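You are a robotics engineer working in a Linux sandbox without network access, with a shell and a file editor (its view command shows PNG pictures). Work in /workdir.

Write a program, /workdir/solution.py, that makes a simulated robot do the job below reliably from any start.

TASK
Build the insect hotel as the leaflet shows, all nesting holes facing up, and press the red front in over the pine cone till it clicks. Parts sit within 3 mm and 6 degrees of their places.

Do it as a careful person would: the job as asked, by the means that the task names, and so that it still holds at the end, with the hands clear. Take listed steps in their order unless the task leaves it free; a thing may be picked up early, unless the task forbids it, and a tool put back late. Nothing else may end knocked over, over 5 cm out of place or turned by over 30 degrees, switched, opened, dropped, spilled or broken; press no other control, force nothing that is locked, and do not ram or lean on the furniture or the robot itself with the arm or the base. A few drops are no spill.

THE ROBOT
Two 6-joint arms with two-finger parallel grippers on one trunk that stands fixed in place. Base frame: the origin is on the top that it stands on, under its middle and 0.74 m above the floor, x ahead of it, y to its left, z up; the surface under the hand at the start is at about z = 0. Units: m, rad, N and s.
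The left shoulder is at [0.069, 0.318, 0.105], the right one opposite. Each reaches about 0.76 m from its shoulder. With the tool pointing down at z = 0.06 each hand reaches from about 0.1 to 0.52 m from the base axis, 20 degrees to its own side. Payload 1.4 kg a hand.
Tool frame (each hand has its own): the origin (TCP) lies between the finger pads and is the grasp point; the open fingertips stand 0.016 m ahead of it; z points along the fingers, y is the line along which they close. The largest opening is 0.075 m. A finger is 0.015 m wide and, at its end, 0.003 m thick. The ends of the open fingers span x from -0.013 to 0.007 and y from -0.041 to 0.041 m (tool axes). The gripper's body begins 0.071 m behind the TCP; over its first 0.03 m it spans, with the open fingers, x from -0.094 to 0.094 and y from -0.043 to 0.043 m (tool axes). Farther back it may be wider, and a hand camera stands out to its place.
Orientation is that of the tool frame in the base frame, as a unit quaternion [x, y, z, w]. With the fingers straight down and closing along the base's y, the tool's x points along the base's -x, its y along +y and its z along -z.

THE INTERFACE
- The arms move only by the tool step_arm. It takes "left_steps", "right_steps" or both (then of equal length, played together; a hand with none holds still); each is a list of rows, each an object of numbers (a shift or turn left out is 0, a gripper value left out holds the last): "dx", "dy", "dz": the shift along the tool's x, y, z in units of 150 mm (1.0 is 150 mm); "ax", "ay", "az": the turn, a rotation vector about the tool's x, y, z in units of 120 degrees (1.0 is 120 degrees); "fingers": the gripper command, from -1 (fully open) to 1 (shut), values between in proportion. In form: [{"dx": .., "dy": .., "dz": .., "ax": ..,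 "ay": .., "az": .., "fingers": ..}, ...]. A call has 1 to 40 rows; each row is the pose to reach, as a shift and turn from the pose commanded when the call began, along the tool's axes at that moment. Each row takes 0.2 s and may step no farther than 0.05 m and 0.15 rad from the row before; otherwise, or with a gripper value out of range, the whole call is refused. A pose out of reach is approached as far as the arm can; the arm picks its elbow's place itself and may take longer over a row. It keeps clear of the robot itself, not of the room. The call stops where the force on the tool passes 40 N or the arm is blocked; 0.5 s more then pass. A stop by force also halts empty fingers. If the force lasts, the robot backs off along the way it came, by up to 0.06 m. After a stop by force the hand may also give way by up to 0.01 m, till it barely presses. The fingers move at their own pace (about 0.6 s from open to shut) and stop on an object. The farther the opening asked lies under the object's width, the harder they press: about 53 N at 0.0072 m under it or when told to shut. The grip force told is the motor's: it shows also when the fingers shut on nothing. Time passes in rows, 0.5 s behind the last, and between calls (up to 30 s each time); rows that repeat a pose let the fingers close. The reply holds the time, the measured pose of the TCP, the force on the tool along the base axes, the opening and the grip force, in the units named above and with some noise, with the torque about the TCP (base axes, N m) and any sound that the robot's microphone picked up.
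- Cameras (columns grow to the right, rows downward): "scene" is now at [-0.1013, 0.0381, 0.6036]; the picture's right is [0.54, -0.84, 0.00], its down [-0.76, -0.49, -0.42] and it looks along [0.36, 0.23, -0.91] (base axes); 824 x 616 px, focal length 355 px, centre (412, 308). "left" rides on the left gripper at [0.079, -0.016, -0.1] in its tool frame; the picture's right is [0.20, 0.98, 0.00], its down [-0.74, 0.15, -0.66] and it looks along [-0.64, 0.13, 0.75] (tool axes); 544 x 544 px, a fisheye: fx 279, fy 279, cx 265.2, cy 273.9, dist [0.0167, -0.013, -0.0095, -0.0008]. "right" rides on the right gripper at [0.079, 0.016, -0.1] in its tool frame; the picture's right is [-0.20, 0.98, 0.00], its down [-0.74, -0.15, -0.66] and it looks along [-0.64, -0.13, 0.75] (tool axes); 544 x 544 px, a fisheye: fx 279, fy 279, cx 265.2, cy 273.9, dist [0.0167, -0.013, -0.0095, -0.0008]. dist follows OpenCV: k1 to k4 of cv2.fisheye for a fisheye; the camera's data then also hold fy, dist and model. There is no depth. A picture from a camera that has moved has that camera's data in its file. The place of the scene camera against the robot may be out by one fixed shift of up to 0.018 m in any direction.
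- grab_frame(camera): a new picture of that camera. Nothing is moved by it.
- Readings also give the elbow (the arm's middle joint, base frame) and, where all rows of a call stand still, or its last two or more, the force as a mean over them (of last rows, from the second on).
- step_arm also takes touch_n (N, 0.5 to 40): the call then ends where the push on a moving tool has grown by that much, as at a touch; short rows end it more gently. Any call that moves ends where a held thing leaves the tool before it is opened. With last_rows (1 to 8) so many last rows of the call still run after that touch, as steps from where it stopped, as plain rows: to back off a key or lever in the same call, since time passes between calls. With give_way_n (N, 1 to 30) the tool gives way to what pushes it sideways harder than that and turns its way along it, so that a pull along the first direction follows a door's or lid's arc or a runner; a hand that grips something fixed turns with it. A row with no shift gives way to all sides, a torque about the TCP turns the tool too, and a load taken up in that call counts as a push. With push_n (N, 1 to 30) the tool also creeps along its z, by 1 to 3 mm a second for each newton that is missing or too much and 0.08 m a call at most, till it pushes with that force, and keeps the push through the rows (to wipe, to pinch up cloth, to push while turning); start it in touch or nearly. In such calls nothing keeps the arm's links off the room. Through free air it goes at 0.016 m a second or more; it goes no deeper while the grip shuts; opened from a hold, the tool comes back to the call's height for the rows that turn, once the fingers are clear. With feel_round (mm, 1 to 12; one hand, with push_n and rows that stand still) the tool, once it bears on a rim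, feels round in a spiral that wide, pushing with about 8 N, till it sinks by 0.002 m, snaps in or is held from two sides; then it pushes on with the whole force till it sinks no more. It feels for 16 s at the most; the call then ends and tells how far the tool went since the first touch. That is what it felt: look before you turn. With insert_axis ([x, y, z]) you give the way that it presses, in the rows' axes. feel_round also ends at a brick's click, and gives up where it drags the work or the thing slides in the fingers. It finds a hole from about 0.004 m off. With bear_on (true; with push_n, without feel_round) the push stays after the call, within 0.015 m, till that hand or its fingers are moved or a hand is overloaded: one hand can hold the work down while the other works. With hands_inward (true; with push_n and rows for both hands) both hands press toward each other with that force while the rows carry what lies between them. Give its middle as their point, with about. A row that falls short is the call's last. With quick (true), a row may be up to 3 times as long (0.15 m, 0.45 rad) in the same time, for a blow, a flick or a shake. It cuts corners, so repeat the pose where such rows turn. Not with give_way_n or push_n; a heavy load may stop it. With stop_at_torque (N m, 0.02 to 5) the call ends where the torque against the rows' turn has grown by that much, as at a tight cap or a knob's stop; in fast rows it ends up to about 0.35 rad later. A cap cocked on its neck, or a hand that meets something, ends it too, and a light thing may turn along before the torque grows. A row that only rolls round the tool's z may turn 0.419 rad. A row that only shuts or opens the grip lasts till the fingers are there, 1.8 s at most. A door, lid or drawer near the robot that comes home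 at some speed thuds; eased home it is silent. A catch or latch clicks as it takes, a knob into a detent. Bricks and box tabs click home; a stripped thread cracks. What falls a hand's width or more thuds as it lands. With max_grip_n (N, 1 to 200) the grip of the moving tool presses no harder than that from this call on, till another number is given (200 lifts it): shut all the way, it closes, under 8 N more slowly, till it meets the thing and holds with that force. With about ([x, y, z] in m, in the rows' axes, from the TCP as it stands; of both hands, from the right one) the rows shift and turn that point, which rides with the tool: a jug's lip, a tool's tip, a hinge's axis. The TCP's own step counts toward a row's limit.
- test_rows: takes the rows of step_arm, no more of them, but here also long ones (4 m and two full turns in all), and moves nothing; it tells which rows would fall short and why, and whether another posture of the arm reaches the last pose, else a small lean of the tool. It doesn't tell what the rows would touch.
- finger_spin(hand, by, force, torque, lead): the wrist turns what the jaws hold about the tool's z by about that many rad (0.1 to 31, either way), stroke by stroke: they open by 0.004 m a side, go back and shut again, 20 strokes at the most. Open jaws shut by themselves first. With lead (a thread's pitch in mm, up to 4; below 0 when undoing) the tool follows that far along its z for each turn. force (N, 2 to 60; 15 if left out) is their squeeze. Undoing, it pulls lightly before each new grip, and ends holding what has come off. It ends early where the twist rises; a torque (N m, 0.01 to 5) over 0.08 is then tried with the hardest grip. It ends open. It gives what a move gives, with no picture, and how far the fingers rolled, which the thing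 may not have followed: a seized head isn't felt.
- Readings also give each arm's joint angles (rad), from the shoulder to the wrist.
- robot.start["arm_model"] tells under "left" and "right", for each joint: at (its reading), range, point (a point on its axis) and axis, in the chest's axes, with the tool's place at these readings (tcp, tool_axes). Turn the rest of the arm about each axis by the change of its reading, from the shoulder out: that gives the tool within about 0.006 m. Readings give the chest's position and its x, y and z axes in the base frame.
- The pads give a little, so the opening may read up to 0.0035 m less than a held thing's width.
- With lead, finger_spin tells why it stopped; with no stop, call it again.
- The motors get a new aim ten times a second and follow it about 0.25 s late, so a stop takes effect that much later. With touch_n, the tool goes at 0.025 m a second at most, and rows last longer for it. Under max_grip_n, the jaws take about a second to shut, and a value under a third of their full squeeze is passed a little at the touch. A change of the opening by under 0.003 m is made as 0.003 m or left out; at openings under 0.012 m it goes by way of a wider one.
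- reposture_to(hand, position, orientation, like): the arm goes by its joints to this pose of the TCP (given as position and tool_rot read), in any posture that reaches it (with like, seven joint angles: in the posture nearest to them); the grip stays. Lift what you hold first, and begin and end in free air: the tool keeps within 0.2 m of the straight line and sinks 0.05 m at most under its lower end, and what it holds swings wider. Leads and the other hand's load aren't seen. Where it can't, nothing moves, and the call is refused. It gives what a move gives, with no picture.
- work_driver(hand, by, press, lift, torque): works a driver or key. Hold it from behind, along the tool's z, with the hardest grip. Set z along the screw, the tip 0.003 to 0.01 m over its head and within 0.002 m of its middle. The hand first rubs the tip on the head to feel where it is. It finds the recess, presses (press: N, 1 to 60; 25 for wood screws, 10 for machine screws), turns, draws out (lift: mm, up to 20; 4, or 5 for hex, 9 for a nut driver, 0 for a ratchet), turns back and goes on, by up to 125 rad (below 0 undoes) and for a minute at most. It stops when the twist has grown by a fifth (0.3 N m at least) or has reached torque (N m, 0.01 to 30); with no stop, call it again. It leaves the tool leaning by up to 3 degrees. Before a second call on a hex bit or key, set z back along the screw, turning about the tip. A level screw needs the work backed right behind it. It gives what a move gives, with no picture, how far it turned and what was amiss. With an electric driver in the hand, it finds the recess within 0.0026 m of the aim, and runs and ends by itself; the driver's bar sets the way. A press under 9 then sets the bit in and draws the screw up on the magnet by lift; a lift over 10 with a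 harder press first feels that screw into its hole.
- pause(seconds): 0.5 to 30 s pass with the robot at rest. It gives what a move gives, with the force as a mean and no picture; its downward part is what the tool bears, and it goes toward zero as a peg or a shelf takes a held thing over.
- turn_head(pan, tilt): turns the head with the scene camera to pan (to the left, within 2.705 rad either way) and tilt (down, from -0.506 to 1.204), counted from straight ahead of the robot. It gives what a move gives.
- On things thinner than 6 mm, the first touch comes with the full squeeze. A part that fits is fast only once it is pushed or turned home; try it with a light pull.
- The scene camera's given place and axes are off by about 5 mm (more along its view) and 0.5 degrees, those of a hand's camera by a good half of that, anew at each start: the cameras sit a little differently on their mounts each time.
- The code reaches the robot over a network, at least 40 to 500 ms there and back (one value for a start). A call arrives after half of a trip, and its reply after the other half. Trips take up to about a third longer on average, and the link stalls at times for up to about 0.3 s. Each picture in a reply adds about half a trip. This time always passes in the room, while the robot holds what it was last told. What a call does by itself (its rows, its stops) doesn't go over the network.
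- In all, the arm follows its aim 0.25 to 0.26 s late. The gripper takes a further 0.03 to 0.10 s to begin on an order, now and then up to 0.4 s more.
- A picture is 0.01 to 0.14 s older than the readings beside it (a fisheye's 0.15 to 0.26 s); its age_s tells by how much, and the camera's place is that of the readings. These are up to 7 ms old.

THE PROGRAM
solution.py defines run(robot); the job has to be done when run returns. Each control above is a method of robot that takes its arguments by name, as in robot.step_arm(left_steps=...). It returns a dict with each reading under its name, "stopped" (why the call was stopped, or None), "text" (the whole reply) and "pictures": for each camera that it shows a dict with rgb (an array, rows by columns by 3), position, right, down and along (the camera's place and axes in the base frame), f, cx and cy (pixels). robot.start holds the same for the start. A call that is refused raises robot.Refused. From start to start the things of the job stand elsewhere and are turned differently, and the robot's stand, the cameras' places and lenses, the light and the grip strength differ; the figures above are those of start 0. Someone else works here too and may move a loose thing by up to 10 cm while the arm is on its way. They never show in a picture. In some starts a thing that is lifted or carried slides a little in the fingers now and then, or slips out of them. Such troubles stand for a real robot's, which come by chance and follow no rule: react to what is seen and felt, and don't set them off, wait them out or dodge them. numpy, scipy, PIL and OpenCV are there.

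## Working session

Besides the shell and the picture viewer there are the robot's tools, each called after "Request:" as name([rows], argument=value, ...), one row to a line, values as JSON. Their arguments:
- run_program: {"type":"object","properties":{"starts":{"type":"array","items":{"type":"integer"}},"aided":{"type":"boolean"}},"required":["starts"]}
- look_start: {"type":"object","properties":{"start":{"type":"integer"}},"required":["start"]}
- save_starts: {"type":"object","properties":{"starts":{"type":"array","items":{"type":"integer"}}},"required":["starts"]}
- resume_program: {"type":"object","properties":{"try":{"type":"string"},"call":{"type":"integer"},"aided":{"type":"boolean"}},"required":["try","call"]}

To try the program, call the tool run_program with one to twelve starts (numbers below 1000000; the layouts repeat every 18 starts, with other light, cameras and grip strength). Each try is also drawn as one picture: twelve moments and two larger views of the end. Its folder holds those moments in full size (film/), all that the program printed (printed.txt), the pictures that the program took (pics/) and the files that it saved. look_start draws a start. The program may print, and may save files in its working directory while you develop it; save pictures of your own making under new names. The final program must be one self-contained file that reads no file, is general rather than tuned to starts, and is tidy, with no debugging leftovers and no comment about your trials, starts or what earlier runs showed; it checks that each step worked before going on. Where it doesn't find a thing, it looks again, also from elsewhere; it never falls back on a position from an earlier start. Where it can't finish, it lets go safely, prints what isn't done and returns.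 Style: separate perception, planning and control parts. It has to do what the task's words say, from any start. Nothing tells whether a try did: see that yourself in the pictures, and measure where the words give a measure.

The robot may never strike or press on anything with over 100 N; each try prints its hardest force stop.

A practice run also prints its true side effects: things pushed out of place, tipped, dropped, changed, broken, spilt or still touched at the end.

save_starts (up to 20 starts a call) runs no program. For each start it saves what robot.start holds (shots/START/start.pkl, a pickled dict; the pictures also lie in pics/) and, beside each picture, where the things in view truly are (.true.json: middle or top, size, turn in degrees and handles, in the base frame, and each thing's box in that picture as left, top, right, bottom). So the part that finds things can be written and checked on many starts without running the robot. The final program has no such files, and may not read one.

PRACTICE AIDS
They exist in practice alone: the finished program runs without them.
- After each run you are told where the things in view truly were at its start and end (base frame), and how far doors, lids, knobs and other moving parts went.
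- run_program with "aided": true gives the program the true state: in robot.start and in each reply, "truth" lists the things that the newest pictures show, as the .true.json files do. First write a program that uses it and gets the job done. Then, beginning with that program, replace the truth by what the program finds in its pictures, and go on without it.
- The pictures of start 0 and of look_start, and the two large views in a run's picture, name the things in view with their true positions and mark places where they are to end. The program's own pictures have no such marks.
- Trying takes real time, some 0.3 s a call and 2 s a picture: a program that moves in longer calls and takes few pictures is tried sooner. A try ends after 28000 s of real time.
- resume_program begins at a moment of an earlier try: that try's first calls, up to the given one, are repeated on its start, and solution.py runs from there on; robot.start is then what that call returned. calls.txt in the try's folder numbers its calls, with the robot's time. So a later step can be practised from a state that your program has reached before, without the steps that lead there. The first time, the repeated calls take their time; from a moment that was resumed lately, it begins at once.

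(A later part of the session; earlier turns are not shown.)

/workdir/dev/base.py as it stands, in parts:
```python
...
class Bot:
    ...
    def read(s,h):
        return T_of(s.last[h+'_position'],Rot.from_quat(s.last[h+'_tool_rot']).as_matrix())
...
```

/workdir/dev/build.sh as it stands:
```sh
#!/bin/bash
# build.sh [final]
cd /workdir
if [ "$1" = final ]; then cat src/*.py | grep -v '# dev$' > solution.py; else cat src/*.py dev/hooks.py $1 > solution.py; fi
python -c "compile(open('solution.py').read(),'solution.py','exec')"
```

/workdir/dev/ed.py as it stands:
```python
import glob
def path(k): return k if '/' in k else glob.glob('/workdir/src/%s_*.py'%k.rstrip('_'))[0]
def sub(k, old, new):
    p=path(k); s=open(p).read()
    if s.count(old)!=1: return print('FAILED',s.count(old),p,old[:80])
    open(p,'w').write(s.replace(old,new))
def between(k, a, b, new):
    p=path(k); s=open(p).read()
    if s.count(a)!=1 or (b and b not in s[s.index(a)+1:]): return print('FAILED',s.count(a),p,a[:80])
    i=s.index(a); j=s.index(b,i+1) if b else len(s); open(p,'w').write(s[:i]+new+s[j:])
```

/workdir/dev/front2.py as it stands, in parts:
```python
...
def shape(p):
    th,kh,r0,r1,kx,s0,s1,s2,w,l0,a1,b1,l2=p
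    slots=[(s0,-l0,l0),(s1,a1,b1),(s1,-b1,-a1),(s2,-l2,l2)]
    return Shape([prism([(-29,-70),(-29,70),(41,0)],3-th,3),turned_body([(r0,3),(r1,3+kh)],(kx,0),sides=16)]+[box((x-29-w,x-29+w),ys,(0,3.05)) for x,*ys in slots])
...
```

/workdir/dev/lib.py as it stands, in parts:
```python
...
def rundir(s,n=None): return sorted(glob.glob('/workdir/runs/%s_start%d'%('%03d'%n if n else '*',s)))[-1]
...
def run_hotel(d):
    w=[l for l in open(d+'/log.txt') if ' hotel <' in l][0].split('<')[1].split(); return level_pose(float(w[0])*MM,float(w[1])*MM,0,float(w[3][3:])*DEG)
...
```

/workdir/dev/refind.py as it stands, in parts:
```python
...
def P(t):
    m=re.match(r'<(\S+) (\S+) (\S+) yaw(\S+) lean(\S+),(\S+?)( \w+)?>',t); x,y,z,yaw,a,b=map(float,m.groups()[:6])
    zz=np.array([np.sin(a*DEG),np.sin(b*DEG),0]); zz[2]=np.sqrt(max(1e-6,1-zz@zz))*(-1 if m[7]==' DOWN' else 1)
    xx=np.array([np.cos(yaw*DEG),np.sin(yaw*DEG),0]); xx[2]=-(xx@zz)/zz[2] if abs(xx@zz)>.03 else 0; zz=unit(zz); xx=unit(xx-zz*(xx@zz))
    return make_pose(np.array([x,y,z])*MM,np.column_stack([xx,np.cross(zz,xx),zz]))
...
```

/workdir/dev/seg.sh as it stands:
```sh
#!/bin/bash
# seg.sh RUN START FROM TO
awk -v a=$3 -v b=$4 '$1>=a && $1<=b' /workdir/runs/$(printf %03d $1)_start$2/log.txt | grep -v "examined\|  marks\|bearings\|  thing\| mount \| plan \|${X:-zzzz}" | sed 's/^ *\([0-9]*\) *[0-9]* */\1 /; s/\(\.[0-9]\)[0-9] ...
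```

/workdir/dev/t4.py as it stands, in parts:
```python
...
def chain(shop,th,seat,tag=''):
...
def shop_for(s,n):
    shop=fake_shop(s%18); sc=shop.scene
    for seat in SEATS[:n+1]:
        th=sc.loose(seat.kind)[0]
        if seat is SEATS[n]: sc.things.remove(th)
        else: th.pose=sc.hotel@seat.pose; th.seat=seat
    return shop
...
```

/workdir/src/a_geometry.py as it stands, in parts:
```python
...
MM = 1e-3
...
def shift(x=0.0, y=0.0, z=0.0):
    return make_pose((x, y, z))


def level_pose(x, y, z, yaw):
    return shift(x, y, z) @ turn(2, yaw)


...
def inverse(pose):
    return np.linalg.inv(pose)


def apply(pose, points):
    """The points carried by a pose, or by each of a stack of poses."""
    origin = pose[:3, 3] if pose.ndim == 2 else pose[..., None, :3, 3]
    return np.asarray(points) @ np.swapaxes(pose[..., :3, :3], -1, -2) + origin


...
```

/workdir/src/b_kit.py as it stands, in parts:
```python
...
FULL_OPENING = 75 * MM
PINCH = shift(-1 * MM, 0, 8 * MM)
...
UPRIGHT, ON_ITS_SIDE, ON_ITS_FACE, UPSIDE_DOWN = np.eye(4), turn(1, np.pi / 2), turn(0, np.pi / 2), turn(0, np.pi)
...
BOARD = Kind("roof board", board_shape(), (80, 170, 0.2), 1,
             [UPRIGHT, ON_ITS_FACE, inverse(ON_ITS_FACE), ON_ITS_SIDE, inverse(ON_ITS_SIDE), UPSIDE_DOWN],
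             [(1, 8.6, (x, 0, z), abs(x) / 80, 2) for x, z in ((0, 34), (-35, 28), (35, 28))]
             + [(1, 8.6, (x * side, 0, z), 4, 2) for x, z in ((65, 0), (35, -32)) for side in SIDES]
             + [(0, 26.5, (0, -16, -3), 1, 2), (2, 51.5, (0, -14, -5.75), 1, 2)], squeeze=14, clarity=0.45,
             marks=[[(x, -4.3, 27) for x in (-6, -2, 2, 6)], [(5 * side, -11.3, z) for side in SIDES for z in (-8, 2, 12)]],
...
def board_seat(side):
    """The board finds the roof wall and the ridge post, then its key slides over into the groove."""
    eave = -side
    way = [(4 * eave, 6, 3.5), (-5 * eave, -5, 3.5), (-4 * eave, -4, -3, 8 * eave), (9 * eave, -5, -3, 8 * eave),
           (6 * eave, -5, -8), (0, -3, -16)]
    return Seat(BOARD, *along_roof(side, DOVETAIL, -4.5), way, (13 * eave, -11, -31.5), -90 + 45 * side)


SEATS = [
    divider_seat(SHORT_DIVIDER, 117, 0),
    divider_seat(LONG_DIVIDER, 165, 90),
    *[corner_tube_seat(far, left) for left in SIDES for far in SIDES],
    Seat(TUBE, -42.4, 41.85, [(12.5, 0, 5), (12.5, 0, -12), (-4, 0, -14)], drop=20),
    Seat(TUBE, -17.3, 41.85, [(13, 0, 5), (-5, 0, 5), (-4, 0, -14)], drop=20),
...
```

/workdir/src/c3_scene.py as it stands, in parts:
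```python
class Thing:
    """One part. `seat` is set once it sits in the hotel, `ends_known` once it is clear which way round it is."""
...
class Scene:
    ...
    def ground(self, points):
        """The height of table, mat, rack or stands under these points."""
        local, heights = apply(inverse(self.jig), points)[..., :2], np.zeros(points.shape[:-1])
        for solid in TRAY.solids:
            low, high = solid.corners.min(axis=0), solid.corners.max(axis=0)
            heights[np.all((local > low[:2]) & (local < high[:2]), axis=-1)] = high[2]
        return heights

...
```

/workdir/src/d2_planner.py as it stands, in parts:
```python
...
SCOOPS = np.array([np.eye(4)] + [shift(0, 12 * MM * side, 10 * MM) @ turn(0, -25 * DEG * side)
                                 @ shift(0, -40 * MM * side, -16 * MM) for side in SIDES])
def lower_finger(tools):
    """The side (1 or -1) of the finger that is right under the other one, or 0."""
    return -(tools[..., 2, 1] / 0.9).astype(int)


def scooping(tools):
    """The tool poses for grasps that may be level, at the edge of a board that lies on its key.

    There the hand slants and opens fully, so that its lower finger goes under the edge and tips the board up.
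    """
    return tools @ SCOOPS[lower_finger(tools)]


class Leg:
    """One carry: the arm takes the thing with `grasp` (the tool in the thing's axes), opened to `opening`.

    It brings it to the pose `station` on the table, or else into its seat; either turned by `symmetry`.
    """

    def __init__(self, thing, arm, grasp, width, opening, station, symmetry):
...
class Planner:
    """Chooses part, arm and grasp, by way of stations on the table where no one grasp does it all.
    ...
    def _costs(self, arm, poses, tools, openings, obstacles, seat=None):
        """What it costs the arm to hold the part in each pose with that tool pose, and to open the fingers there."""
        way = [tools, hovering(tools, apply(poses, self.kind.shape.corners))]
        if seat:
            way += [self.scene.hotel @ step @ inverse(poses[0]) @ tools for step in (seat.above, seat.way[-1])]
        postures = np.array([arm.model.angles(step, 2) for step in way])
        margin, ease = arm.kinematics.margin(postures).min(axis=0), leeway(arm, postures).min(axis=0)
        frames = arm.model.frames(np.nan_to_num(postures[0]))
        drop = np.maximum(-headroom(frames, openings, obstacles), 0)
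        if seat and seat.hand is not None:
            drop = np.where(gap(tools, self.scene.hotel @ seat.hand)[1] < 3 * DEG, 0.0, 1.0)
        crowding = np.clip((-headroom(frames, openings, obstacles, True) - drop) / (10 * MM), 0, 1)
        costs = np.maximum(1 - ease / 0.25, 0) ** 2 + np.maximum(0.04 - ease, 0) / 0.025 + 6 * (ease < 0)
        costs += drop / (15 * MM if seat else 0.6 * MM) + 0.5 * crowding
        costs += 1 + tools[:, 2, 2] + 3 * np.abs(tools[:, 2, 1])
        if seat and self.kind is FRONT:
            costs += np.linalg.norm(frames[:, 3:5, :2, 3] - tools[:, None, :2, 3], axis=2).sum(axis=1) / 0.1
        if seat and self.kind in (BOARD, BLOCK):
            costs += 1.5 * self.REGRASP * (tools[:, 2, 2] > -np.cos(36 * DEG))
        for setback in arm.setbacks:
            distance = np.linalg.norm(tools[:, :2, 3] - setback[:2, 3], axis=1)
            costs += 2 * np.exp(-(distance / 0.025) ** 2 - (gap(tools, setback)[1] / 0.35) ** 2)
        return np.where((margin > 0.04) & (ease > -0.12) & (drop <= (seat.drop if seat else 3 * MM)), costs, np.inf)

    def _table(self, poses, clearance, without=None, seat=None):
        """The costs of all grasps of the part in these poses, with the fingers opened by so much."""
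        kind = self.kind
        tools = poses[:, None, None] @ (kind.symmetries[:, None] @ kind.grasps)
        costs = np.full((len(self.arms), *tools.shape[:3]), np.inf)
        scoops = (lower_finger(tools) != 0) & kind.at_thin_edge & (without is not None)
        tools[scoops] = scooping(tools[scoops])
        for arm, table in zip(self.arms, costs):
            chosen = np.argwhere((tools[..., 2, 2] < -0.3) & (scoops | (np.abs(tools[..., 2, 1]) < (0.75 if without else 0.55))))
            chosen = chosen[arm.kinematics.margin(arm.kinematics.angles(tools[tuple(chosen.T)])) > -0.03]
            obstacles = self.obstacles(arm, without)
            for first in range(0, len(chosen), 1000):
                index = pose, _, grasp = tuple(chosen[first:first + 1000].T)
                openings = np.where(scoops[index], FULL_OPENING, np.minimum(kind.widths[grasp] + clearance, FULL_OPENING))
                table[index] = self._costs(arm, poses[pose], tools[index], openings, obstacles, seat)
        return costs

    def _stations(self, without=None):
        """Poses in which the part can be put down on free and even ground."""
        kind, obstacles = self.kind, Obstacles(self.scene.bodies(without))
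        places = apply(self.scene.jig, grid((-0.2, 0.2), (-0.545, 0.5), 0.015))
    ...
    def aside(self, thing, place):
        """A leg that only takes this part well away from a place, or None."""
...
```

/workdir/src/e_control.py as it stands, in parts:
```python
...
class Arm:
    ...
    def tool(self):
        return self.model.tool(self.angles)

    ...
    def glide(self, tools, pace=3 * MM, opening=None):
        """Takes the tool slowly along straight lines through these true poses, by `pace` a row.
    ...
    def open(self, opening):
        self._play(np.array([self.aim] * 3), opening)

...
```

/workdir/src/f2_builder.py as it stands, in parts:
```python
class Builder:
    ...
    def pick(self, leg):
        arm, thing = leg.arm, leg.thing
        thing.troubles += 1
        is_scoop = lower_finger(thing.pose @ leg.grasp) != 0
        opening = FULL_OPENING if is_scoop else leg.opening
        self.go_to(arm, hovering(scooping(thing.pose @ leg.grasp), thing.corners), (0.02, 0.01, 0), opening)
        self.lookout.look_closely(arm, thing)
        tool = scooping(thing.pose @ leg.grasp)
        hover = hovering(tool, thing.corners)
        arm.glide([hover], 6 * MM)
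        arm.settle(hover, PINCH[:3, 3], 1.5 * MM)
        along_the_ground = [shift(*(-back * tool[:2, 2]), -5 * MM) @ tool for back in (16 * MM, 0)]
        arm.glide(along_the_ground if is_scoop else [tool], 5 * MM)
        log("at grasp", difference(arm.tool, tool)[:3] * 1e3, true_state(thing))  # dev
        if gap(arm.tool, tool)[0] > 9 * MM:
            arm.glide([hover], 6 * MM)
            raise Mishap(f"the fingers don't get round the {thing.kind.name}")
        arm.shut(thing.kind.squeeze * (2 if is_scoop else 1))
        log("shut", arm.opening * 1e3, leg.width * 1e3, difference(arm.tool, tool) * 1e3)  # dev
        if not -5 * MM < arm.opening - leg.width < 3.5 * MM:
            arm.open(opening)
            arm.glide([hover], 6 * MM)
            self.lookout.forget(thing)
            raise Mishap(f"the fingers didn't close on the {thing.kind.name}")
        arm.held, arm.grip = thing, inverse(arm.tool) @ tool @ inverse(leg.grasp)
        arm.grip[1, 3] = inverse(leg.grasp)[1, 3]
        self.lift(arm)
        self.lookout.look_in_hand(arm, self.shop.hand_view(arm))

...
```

View /workdir/view/a.png

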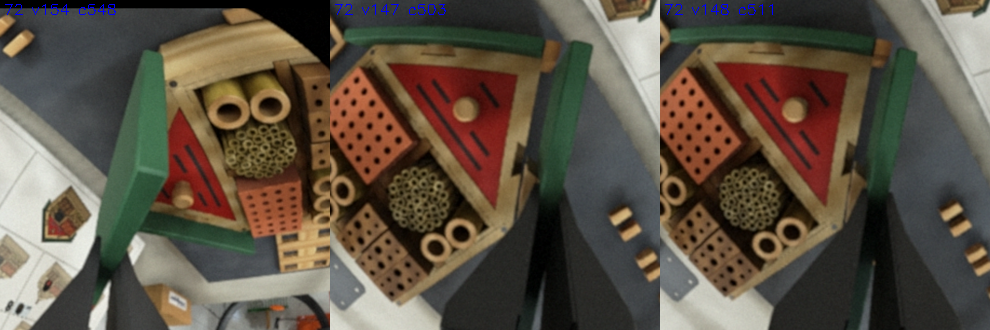

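```bash
cd /workdir; cat > dev/t5.py <<'E'
import sys
sys.argv=['x','none']
exec(open('/workdir/dev/t4.py').read())
for s,n,p in ((81,18,'<175.4 -475.7 11.1 yaw-149.1 lean-30.9,59.1 LYING>'),(76,17,'<299 -46 24.5 yaw-176 lean-4,86 LYING>'),(78,18,'<327 24 30 yaw87 lean87,-3 LYING>')):
    shop=shop_for(s,n); sc=shop.scene; M=sc.jig@inverse(run_hotel(rundir(s,25))); th=Thing(BOARD,M@P(p)); sc.things.append(th)
    print(s,'key up' if th.pose[2,1]<0 else 'key down')
    PL=Planner(sc,shop.arms,shop.obstacles,BOARD); T=PL._table(th.pose[None],18*MM,th)
    for a,_,_,g in np.argwhere(np.isfinite(T)): t=th.pose@BOARD.grasps[g]; print('  ',a,((BOARD.grasps[g]@PINCH)[:3,3]*1e3).round(),t[:3,2].round(2),T[a,0,0,g].round(1))
    print('  aside',PL.aside(th,th.position)); sc.things.remove(th); chain(shop,th,SEATS[n])
E
python dev/t5.py; W=200 dev/seg.sh 25 76 725 830 | grep "LEG\|closely\|at grasp" | cut -c1-170;  W=200 dev/seg.sh 25 78 799 850 | grep "LEG\|closely\|at grasp" | cut -c1-170; W=200 dev/seg.sh 25 76 546 565 | grep "LEG\|closely\|at grasp\|shut" | cut -c1-170;  W=200 dev/seg.sh 25 78 681 700 | grep "LEG\|closely\|at grasp\|shut" | cut -c1-170
```

```text
81 key down
  aside None
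 <181.0 -488.8 11.1 yaw-148.4 lean-31.6,58.4 LYING> NONE 5s
76 key down
   0 [65.  0.  0.] [0.97 0.25 0.  ] 4.1
   0 [65.  0.  0.] [ 1.    0.08 -0.  ] 3.4
   0 [65.  0.  0.] [ 1.  -0.1 -0. ] 3.4
   1 [65.  0.  0.] [ 1.  -0.1 -0. ] 3.4
   1 [65.  0.  0.] [1.   0.08 0.  ] 3.4
   1 [65.  0.  0.] [0.97 0.25 0.  ] 3.4
  aside <x.Leg object at 0x7fdda4536900>
 <304.2 -48.3 24.5 yaw-175.6 lean-4.4,85.6 LYING> l[65  0  0] p89>[1 0 0] l[ 0  0 34] p49>[0 0 1] l[ 0  0 34] p20 SEAT 3s
78 key down
   0 [65.  0.  0.] [-0.23 -0.97 -0.  ] 6.3
   0 [65.  0.  0.] [-0.06 -1.    0.  ] 6.3
   0 [65.  0.  0.] [ 0.12 -0.99  0.  ] 6.3
   0 [ 35.   0. -32.] [0.99 0.12 0.  ] 6.3
   0 [ 35.   0. -32.] [ 1.   -0.06  0.  ] 6.3
   0 [ 35.   0. -32.] [ 0.97 -0.23  0.  ] 6.3
   0 [-35.   0. -32.] [ 0.97 -0.23  0.  ] 6.3
   1 [ 35.   0. -32.] [ 0.97 -0.23  0.  ] 6.3
   1 [ 35.   0. -32.] [ 1.   -0.06  0.  ] 6.3
   1 [ 35.   0. -32.] [0.99 0.12 0.  ] 6.3
   1 [-35.   0. -32.] [ 0.97 -0.23  0.  ] 6.3
   1 [-35.   0. -32.] [ 1.   -0.06  0.  ] 6.3
   1 [-35.   0. -32.] [0.99 0.12 0.  ] 6.3
  aside <x.Leg object at 0x7fdd905bfce0>
 <318.0 20.8 30.0 yaw86.7 lean86.7,-3.3 LYING> l[65  0  0] p90>[1 0 0] r[ 0  0 34] p49>[0 0 1] r[ 0  0 34] p20 SEAT 3s
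725 LEG roof board right <299.3 -45.9 25.1 yaw-175.6 lean-4.4,85.6 LYING> grasp <336.0 -83.2 29.4 yaw-175.6 lean-4.4,85.6 LYING> to <104.7 -61.3 39.5 yaw180.0 lean0.0,0.0
728 closely roof board <298.4 -46.0 24.8 yaw-175.2 lean-4.8,85.2 LYING> 0.712 1 [-0.9 -0.0 -0.4 -2.7 8.0 7.4] 208
731 at grasp [7.9 -22.4 8.1] T [16.0 -294.8 -13.3] tilt 90
744 LEG roof board right <298.4 -46.0 24.8 yaw-175.2 lean-4.8,85.2 LYING> grasp <335.4 -83.0 28.9 yaw-175.2 lean-4.8,85.2 LYING> to <104.7 -61.3 39.5 yaw180.0 lean0.0,0.0
746 closely roof board <299.5 -46.7 24.5 yaw-175.5 lean-4.5,85.5 LYING> 0.7 1 [1.1 -0.7 -0.3 -0.6 -2.5 -5.5] 216
749 at grasp [6.7 -22.2 6.8] T [15.0 -294.1 -13.0] tilt 90
762 LEG roof board right <299.5 -46.7 24.5 yaw-175.5 lean-4.5,85.5 LYING> grasp <336.2 -83.9 28.7 yaw-175.5 lean-4.5,85.5 LYING> to <104.7 -61.3 39.5 yaw180.0 lean0.0,0.0
764 closely roof board <300.6 -46.7 24.4 yaw-175.4 lean-4.6,85.4 LYING> 0.701 1 [1.1 -0.0 -0.0 -0.5 -2.7 0.9] 224
768 at grasp [7.7 -22.1 7.2] T [13.8 -294.0 -12.9] tilt 90
781 LEG roof board right <300.6 -46.7 24.4 yaw-175.4 lean-4.6,85.4 LYING> grasp <336.0 -83.7 28.6 yaw174.5 lean5.4,84.5 LYING> to <192.3 -407.0 39.5 yaw90.0 lean0.0,-0.0 
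783 closely roof board <299.8 -47.3 24.1 yaw-175.6 lean-4.4,85.6 LYING> 0.715 1 [-0.8 -0.5 -0.3 -1.0 2.9 -3.6] 232
786 at grasp [4.3 -11.0 5.7] T [14.6 -293.4 -12.6] tilt 90
803 LEG roof board right <299.8 -47.3 24.1 yaw-175.6 lean-4.4,85.6 LYING> grasp <336.4 -84.6 28.4 yaw-175.6 lean-4.4,85.6 LYING> to <104.7 -61.3 39.5 yaw180.0 lean0.0,0.0
805 closely roof board <302.9 -34.7 23.7 yaw-175.4 lean-4.6,85.4 LYING> 0.717 1 [3.1 12.6 -0.4 0.6 -1.7 4.2] 240
808 at grasp [8.8 -15.6 7.2] T [11.6 -306.1 -12.2] tilt 90
824 LEG roof board right <302.9 -34.7 23.7 yaw-175.4 lean-4.6,85.4 LYING> grasp <338.3 -71.7 27.9 yaw174.5 lean5.3,84.6 LYING> to <192.3 -407.0 39.5 yaw90.0 lean0.0,-0.0 
826 closely roof board <302.0 -26.9 23.9 yaw-175.0 lean-5.0,85.0 LYING> 0.708 1 [-0.9 7.8 0.2 1.3 0.7 6.9] 248
829 at grasp [5.5 -10.3 6.3] T [12.6 -313.9 -12.5] tilt 90
799 LEG roof board left <328.0 26.0 30.6 yaw87.5 lean87.5,-2.5 LYING> grasp <328.8 98.8 30.5 yaw-172.5 lean7.5,-82.5 LYING> to <357.7 283.4 72.5 yaw180.0 lean90.0,-0.0 LY
802 closely roof board <326.8 24.0 30.0 yaw86.7 lean86.7,-3.3 LYING> 0.722 1 [-1.2 -2.0 -0.6 -4.0 -9.3 -13.9] 243
807 at grasp [3.4 11.1 2.1] T [85.2 -148.8 25.5] tilt 1
822 LEG roof board left <326.8 24.0 30.0 yaw86.7 lean86.7,-3.3 LYING> grasp <331.4 96.9 29.7 yaw166.7 lean-13.3,-76.7 LYING> to <357.6 298.4 72.5 yaw60.0 lean-30.0,-60.0 
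825 closely roof board <325.5 23.4 30.2 yaw87.2 lean87.0,-2.8 LYING> 0.809 1 [-1.3 -0.7 0.2 -1.0 -6.6 7.8] 251
831 at grasp [6.2 9.4 2.6] T [86.5 -148.2 26.3] tilt 1
846 LEG roof board left <325.5 23.4 30.2 yaw87.2 lean87.0,-2.8 LYING> grasp <326.7 96.1 29.8 yaw-172.8 lean7.2,-82.8 LYING> to <357.7 283.4 72.5 yaw180.0 lean90.0,-0.0 LY
849 closely roof board <327.1 23.3 29.9 yaw86.7 lean86.6,-3.3 LYING> 0.744 1 [1.6 -0.1 -0.3 -3.6 1.8 -7.5] 259
546 LEG roof board right <298.4 -46.3 25.4 yaw3.7 lean3.7,-86.3 LYING> grasp <298.7 -88.1 25.0 yaw173.6 lean6.2,83.6 LYING> to <313.0 -302.8 39.5 yaw0.0 lean0.0,0.0>
549 closely roof board <296.8 -45.5 25.5 yaw4.1 lean4.1,-85.9 LYING> 0.714 1 [-1.5 0.8 0.1 0.2 -0.6 6.8] 157
552 at grasp [2.6 -1.0 0.7] T [1.5 -0.2 -0.0] tilt 90
553 shut 8.3 8.6 [-0.7 0.6 -4.1 5.1 13.9 0.3]
681 LEG roof board right <328.1 27.7 30.8 yaw-86.9 lean-86.9,-3.1 LYING> grasp <286.2 24.4 30.8 yaw-86.9 lean86.9,3.1 LYING> to <107.3 -588.0 39.5 yaw0.0 lean0.0,0.0>
683 closely roof board <329.1 28.2 28.6 yaw-86.5 lean-86.5,-3.5 LYING> 0.704 1 [0.9 0.4 -2.1 3.6 -2.2 6.8] 202
686 at grasp [-2.6 2.5 0.4] T [-1.0 0.0 1.8] tilt 90
687 shut 8.1 8.6 [0.4 -1.7 -8.5 -11.2 6.5 6.0]
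```

```bash
cd /workdir && cat src/d1_room.py
```

```text
# =============================================================================
# Planning
# =============================================================================

class Mishap(Exception):
    """A step can't be done or didn't work."""


class Jam(Mishap):
    """A part doesn't go into its seat."""


class Obstacles:
    """Height maps of all that stands on the table, each grown sideways by one of RADII (millimetres)."""

    RADII = (1, 4, 9, 14, 45)
    CORNER, SIZE = np.array([-450, -1000]), np.array([1400, 2000])

    def __init__(self, bodies):
        outlines = []
        for corners in bodies:
            cells = (corners[:, :2] / MM - self.CORNER).round().astype(np.int32)
            outlines.append((int(np.ceil(corners[:, 2].max() / MM - 0.2)), cv2.convexHull(cells)))
        self.maps = [np.zeros(self.SIZE[::-1], np.int16) for _ in self.RADII]
        for height, outline in sorted(outlines, key=lambda item: item[0]):
            for heights, radius in zip(self.maps, self.RADII):
                cv2.fillConvexPoly(heights, outline, height)
                cv2.polylines(heights, [outline], True, height, 2 * radius)

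    def height(self, points, level):
        cells = np.clip((points[..., :2] / MM - self.CORNER + 0.5).astype(np.int32), 0, self.SIZE - 1)
        return self.maps[level][cells[..., 1], cells[..., 0]] * MM

    def headroom(self, points, level):
        """How far each row of points can sink before it comes within that level's radius of something."""
        return (points[..., 2] - self.height(points, level)).min(axis=-1) - self.RADII[level] * MM


def surface_points(solids, spacing):
    """The solids' corners and further points all over them."""
    shares = np.array([(i, j, 16 - i - j) for i in range(17) for j in range(17 - i)]) / 16
    points = np.vstack([solid.corners for solid in solids]
                       + [shares @ solid.corners[face] for solid in solids for face in solid.hull.simplices])
    return points[np.unique((points / spacing).round(), axis=0, return_index=True)[1]]


FINGER_PROBES = [surface_points(finger_solids(20 * MM, FINGER_BULK[:2]), 5 * MM),
                 surface_points(finger_solids(20 * MM, FINGER_BULK[1:]), 13 * MM)]
BODY_PROBES = surface_points([PALM, CAMERA_BOX, CAMERA_BRACKET], 25 * MM)
HAND_PROBES = surface_points([PALM, CAMERA_BOX, CAMERA_BRACKET, *FINGER_RAIL.solids], 25 * MM)
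OWN_PROBES = MM * np.array([(7, y, z) for z in (16, -20, -56, -80, -100) for y in (-43, 0, 43)]
                           + [(x, y, z) for x in (-30, -65) for z in (-25, -56, -100) for y in (-43, 43)]
                           + [(-92, y, -56) for y in (-25, 25)])


def distance_from_box(points, low, high):
    return np.linalg.norm(points - np.clip(points, MM * np.array(low), MM * np.array(high)), axis=-1)


def leeway(arm, postures):
    """As the joints' margin, but also small where the hand or its camera comes near the upper link or an arm's foot."""
    frames = arm.kinematics.frames(np.nan_to_num(postures))
    points = apply(frames[..., -1, :, :], np.vstack([OWN_PROBES, arm.model.mount[:3, 3] + [10 * MM, 0, 0]]))
    from_link = distance_from_box(apply(inverse(frames[..., 2, :, :]), points), (0, -12, -264), (0, 12, 0)) - 44 * MM
    from_link[..., -1] -= 10 * MM
    from_shoulder = distance_from_box(apply(inverse(frames[..., 1, :, :]), points), (-40, -30, -100), (17, 30, 17)) - 28 * MM
    points[..., 1] = np.abs(points[..., 1])
    points[..., :2] -= np.abs(arm.kinematics.base[:2])
    from_foot = np.minimum(distance_from_box(points, (-36, -100, 0), (36, 100, 60)) - 10 * MM,
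                           distance_from_box(points, (0, 0, 0), (0, 0, 140)) - 58 * MM)
    return np.minimum(arm.kinematics.margin(postures), np.min([from_link, from_shoulder, from_foot], axis=(0, -1)) / 0.15)


def headroom(frames, openings, obstacles, generous=False):
    """For a stack of postures, how far the arm could sink before it comes too near to an obstacle."""
    tools, joints = frames[:, -1], frames[..., :3, 3]
    links = [joints[:, a] + share * (joints[:, b] - joints[:, a]) for a, b in ((1, 2), (2, 3), (3, 4))
             for share in (0.5, 0.75, 1)][2:]
    links += [joints[:, 4] + 55 * MM * side * frames[:, 4, :3, 0] for side in SIDES]
    rooms = [obstacles.headroom(np.stack(links, axis=1), 4),
             obstacles.headroom(apply(tools, HAND_PROBES if generous else BODY_PROBES), 2 + generous)]
    outward = tools[:, None, :3, 1] * np.reshape(openings / 2 - 10 * MM, (-1, 1, 1))
    for level, probes in enumerate(FINGER_PROBES):
        rooms.append(obstacles.headroom(apply(tools, probes) + np.sign(probes[:, 1:2]) * outward, level + generous))
    return np.min(rooms, axis=0)


class Router:
    """Finds a way through free air for one arm, with what it holds, as a list of postures."""

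    TIGHT, ROOMY, HIGH = 1, 2, 3

    def __init__(self, arm, obstacles):
        self.arm, self.obstacles = arm, obstacles
        self.load = arm.held and apply(arm.grip, surface_points(arm.held.kind.shape.solids, 10 * MM))

    def route(self, start, goal):
        """The shortest way that clears whatever part may stand on the table, or else a roomy one, or any."""
        firsts, lasts = ([end] + [via for via in self._raised(end) if self._grade(end, via, [end]) > 0][:5]
                         for end in (start, goal))
        detours = np.random.default_rng(0).uniform(np.minimum(start, goal) - [0.3, 0.6, 0.4, 0.2, 0.2, 0.3],
                                                   np.maximum(start, goal) + [0.3, 0.0, 0.1, 0.2, 0.2, 0.3], (200, 6))
        detours = detours[leeway(self.arm, detours) > 0.1]
        detours = detours[self._headroom(self.arm.model.frames(detours), True) > 30 * MM][:20]
        grade = functools.lru_cache(None)(lambda first, second: self._grade(np.array(first), np.array(second), [start, goal]))
        for wanted, middles in ((self.HIGH, [[]]), (self.ROOMY, [[]]), (self.ROOMY, detours[:, None]),
                                (self.TIGHT, [[], *detours[:, None]])):
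            ways = [list(dict.fromkeys(map(tuple, [start, first, *middle, last, goal])))
                    for first, middle, last in itertools.product(firsts, middles, lasts)]
            for way in sorted(ways, key=self._effort):
                if all(grade(*stretch) >= wanted for stretch in zip(way, way[1:])):
                    return np.array(way[1:] or way)
        raise Mishap("no free way for the arm")

    def _effort(self, way):
        """How long a way is. With a load its height counts too, for the load might fall."""
        height = self.arm.kinematics.tool(np.array(way))[:, 2, 3].max() if self.arm.held else 0
        return np.abs(np.diff(way, axis=0)).max(axis=1).sum() + 0.05 * len(way) + 10 * height

    def _raised(self, posture):
        """Postures that have the tool higher up than this one."""
        tool, across = self.arm.model.tool(posture), np.array([np.sin(posture[0]), -np.cos(posture[0]), 0])
        vias = []
        for height in (0.045, 0.08, 0.115, 0.17):
            options = self.arm.model.angles(nudged(tool, [[0, 0, height, *(lean * across)] for lean in np.arange(0, 0.8, 0.1)]))
            vias += list(options[leeway(self.arm, options) > 0.04][:1])
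        vias += [posture - change for change in ([0, 0.3, 0, 0, 0, 0], [0, 0.2, 0.3, -0.3, 0, 0], [0, 0.3, 0.4, 0, 0, 0])]
        return [via for via in vias if leeway(self.arm, via) > 0.02]

    def _headroom(self, frames, generous):
        room = headroom(frames, self.arm.opening, self.obstacles, generous)
        if self.load is not None:
            room = np.minimum(room, self.obstacles.headroom(apply(frames[:, -1], self.load), 3 if generous else 1))
        return room

    def _grade(self, first, second, ends):
        """How free a stretch is, or zero. Near the ends of the way it may be as tight as they are."""
        frames = self.arm.model.frames(np.linspace(first, second, 3 + int(np.abs(second - first).max() / 0.03)))
        ends = self.arm.model.frames(np.array(ends))
        if self._headroom(frames, False).min() < min(2 * MM, self._headroom(ends, False).min() - 0.5 * MM):
            return 0
        distance, angle = np.transpose([gap(frames[:, -1], end[-1]) for end in ends], (1, 0, 2))
        frames = frames[(distance + 0.05 * angle).min(axis=0) > 85 * MM]
        if self._headroom(frames, True).min(initial=1) < 8 * MM:
            return self.TIGHT
        lowest = apply(frames[:, -1], FINGERTIPS if self.load is None else self.load)[..., 2].min(initial=1)
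        return self.HIGH if lowest > 88 * MM else self.ROOMY


AHEAD, BESIDE_THE_FINGERS = [(-0.2, 0, 1)], [(-0.45, 0.6, 0.68), (-0.45, -0.6, 0.68)]


def viewpoints(arm, point, distances, obstacles, sights=AHEAD):
    """Free postures from which the hand's camera sees the point along one of the sights, and the camera's places."""
    random = np.random.default_rng(0)
    cameras = np.tile(np.eye(4), (12000 * len(sights), 1, 1))
    cameras[:, :3, :3] = Rotation.random(len(cameras), random_state=0).as_matrix()
    in_camera = np.repeat(unit(np.array(sights)) @ arm.model.mount[:3, :3], 12000, axis=0)
    sight = np.sum(cameras[:, :3, :3] * in_camera[:, None], axis=2)
    cameras[:, :3, 3] = point - sight * random.uniform(*distances, (len(cameras), 1))
    postures = arm.model.angles(cameras[sight[:, 2] < -0.35] @ inverse(arm.model.mount), 1)
    postures = postures[(leeway(arm, postures) > 0.12) & (np.abs(postures[:, 4]) < 1.0)]
    frames = arm.model.frames(postures)
    free = headroom(frames, arm.opening, obstacles, True) > 25 * MM
    free &= apply(frames[:, -1], np.vstack([BODY_PROBES, PINCH[:3, 3]]))[..., 2].min(axis=1, initial=1) > 125 * MM
    return postures[free], (frames[free, -1] @ arm.model.mount)[:, :3, 3]
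```

```bash
cd /workdir; python - <<'E'
exec(open('/workdir/dev/ed.py').read())
sub('d2','''    return tools @ SCOOPS[lower_finger(tools)]
''','''    return tools @ SCOOPS[lower_finger(tools)]


def drawn_back(tools):
    """Where scooping tools start to slide along the ground."""
    drawn = tools.copy()
    drawn[..., :2, 3] -= 16 * MM * tools[..., :2, 2]
    return drawn
''')
sub('d2','''                table[index] = self._costs(arm, poses[pose], tools[index], openings, obstacles, seat)
''','''                table[index] = self._costs(arm, poses[pose], tools[index], openings, obstacles, seat)
            index = np.nonzero(scoops & np.isfinite(table))
            if len(index[0]):
                at_start = self._costs(arm, poses[index[0]], drawn_back(tools[index]), FULL_OPENING, obstacles)
                table[index] = np.maximum(table[index], at_start)
''')
sub('f2','''        along_the_ground = [shift(*(-back * tool[:2, 2]), -5 * MM) @ tool for back in (16 * MM, 0)]
        arm.glide(along_the_ground if is_scoop else [tool], 5 * MM)
''','''        arm.glide(shift(z=-5 * MM) @ [drawn_back(tool), tool] if is_scoop else [tool], 5 * MM)
''')
sub('d2','costs += 2 * np.exp(','costs += 3 * np.exp(')
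E
cat > dev/t6.py <<'E'
import sys
sys.argv=['x','none']
exec(open('/workdir/dev/t4.py').read())
rng=np.random.default_rng(0)
for s in (0,1,4,2,16,10,6):
    shop=shop_for(s,18); sc=shop.scene; o=''
    for k in range(12):
        p=apply(sc.jig,[rng.uniform(-.12,.15),rng.uniform(-.45,-.15),0]); pose=level_pose(p[0],p[1],0,rng.uniform(0,6.3))@ON_ITS_FACE
        pose[2,3]=max(sc.ground(apply(pose,BOARD.shape.points)).max()+.0043,sc.ground(p[None])[0]+.0113)
        th=Thing(BOARD,pose); sc.things.append(th); assert pose[2,1]>0
        T=Planner(sc,shop.arms,shop.obstacles,BOARD)._table(th.pose[None],18*MM,th); sc.things.remove(th)
        o+=' %d'%np.isfinite(T).sum() if np.isfinite(T).any() else ' (%d,%d)'%tuple(p[:2]*1e3)
    print(s,o)
E
python dev/t6.py
```

```text
0  11 (129,63) 6 1 15 6 7 (158,21) 1 7 6 8
1  14 3 12 9 (197,19) 1 3 7 11 19 5 1
4  3 7 13 4 6 10 1 (408,-35) 1 2 2 11
2  1 1 7 1 (267,-300) 1 11 (252,-254) (393,-261) (286,-184) 6 3
16  (284,-207) 1 (177,-370) 2 4 (191,-365) 1 4 3 5 (412,-236) 3
10  7 3 (281,-256) 7 2 6 8 (225,-328) (330,-349) (194,-380) 1 1
6  (410,-488) 3 4 2 11 5 (200,-456) 3 (224,-341) 2 3 3
```

```bash
cd /workdir && python - <<'E'
exec(open('/workdir/dev/ed.py').read())
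sub('b_','''    way = [(4 * eave, 6, 3.5), (-5 * eave, -5, 3.5), (-4 * eave, -4, -3, 8 * eave), (9 * eave, -5, -3, 8 * eave),
           (6 * eave, -5, -8), (0, -3, -16)]''','''    way = [(4 * eave, 6, 3.5), (-5 * eave, -5, 3.5), (-4 * eave, -5, -4.5, 8 * eave), (10 * eave, -6, -4.5, 8 * eave),
           (9 * eave, -7, -5, 6 * eave, 0, 1.5), (9 * eave, -7, -6, 6 * eave, 0, -1.5), (6 * eave, -5, -9), (0, -3, -16)]''')
E
bash dev/build.sh; cp -r src bak/src_run029; timeout 560 python dev/mock.py 9 2>&1 | tail -3; tail -2 /tmp/mock/m_start9/log.txt; grep -c MISHAP /tmp/mock/m_start9/log.txt
```

```text
mock 9 calls 548 cpu 136 bad [(11, 3), (12, 3)] mishaps 0 hits 6
 547  134   holes 2.95
 548  134 end cpu 137 MB 416
0
```

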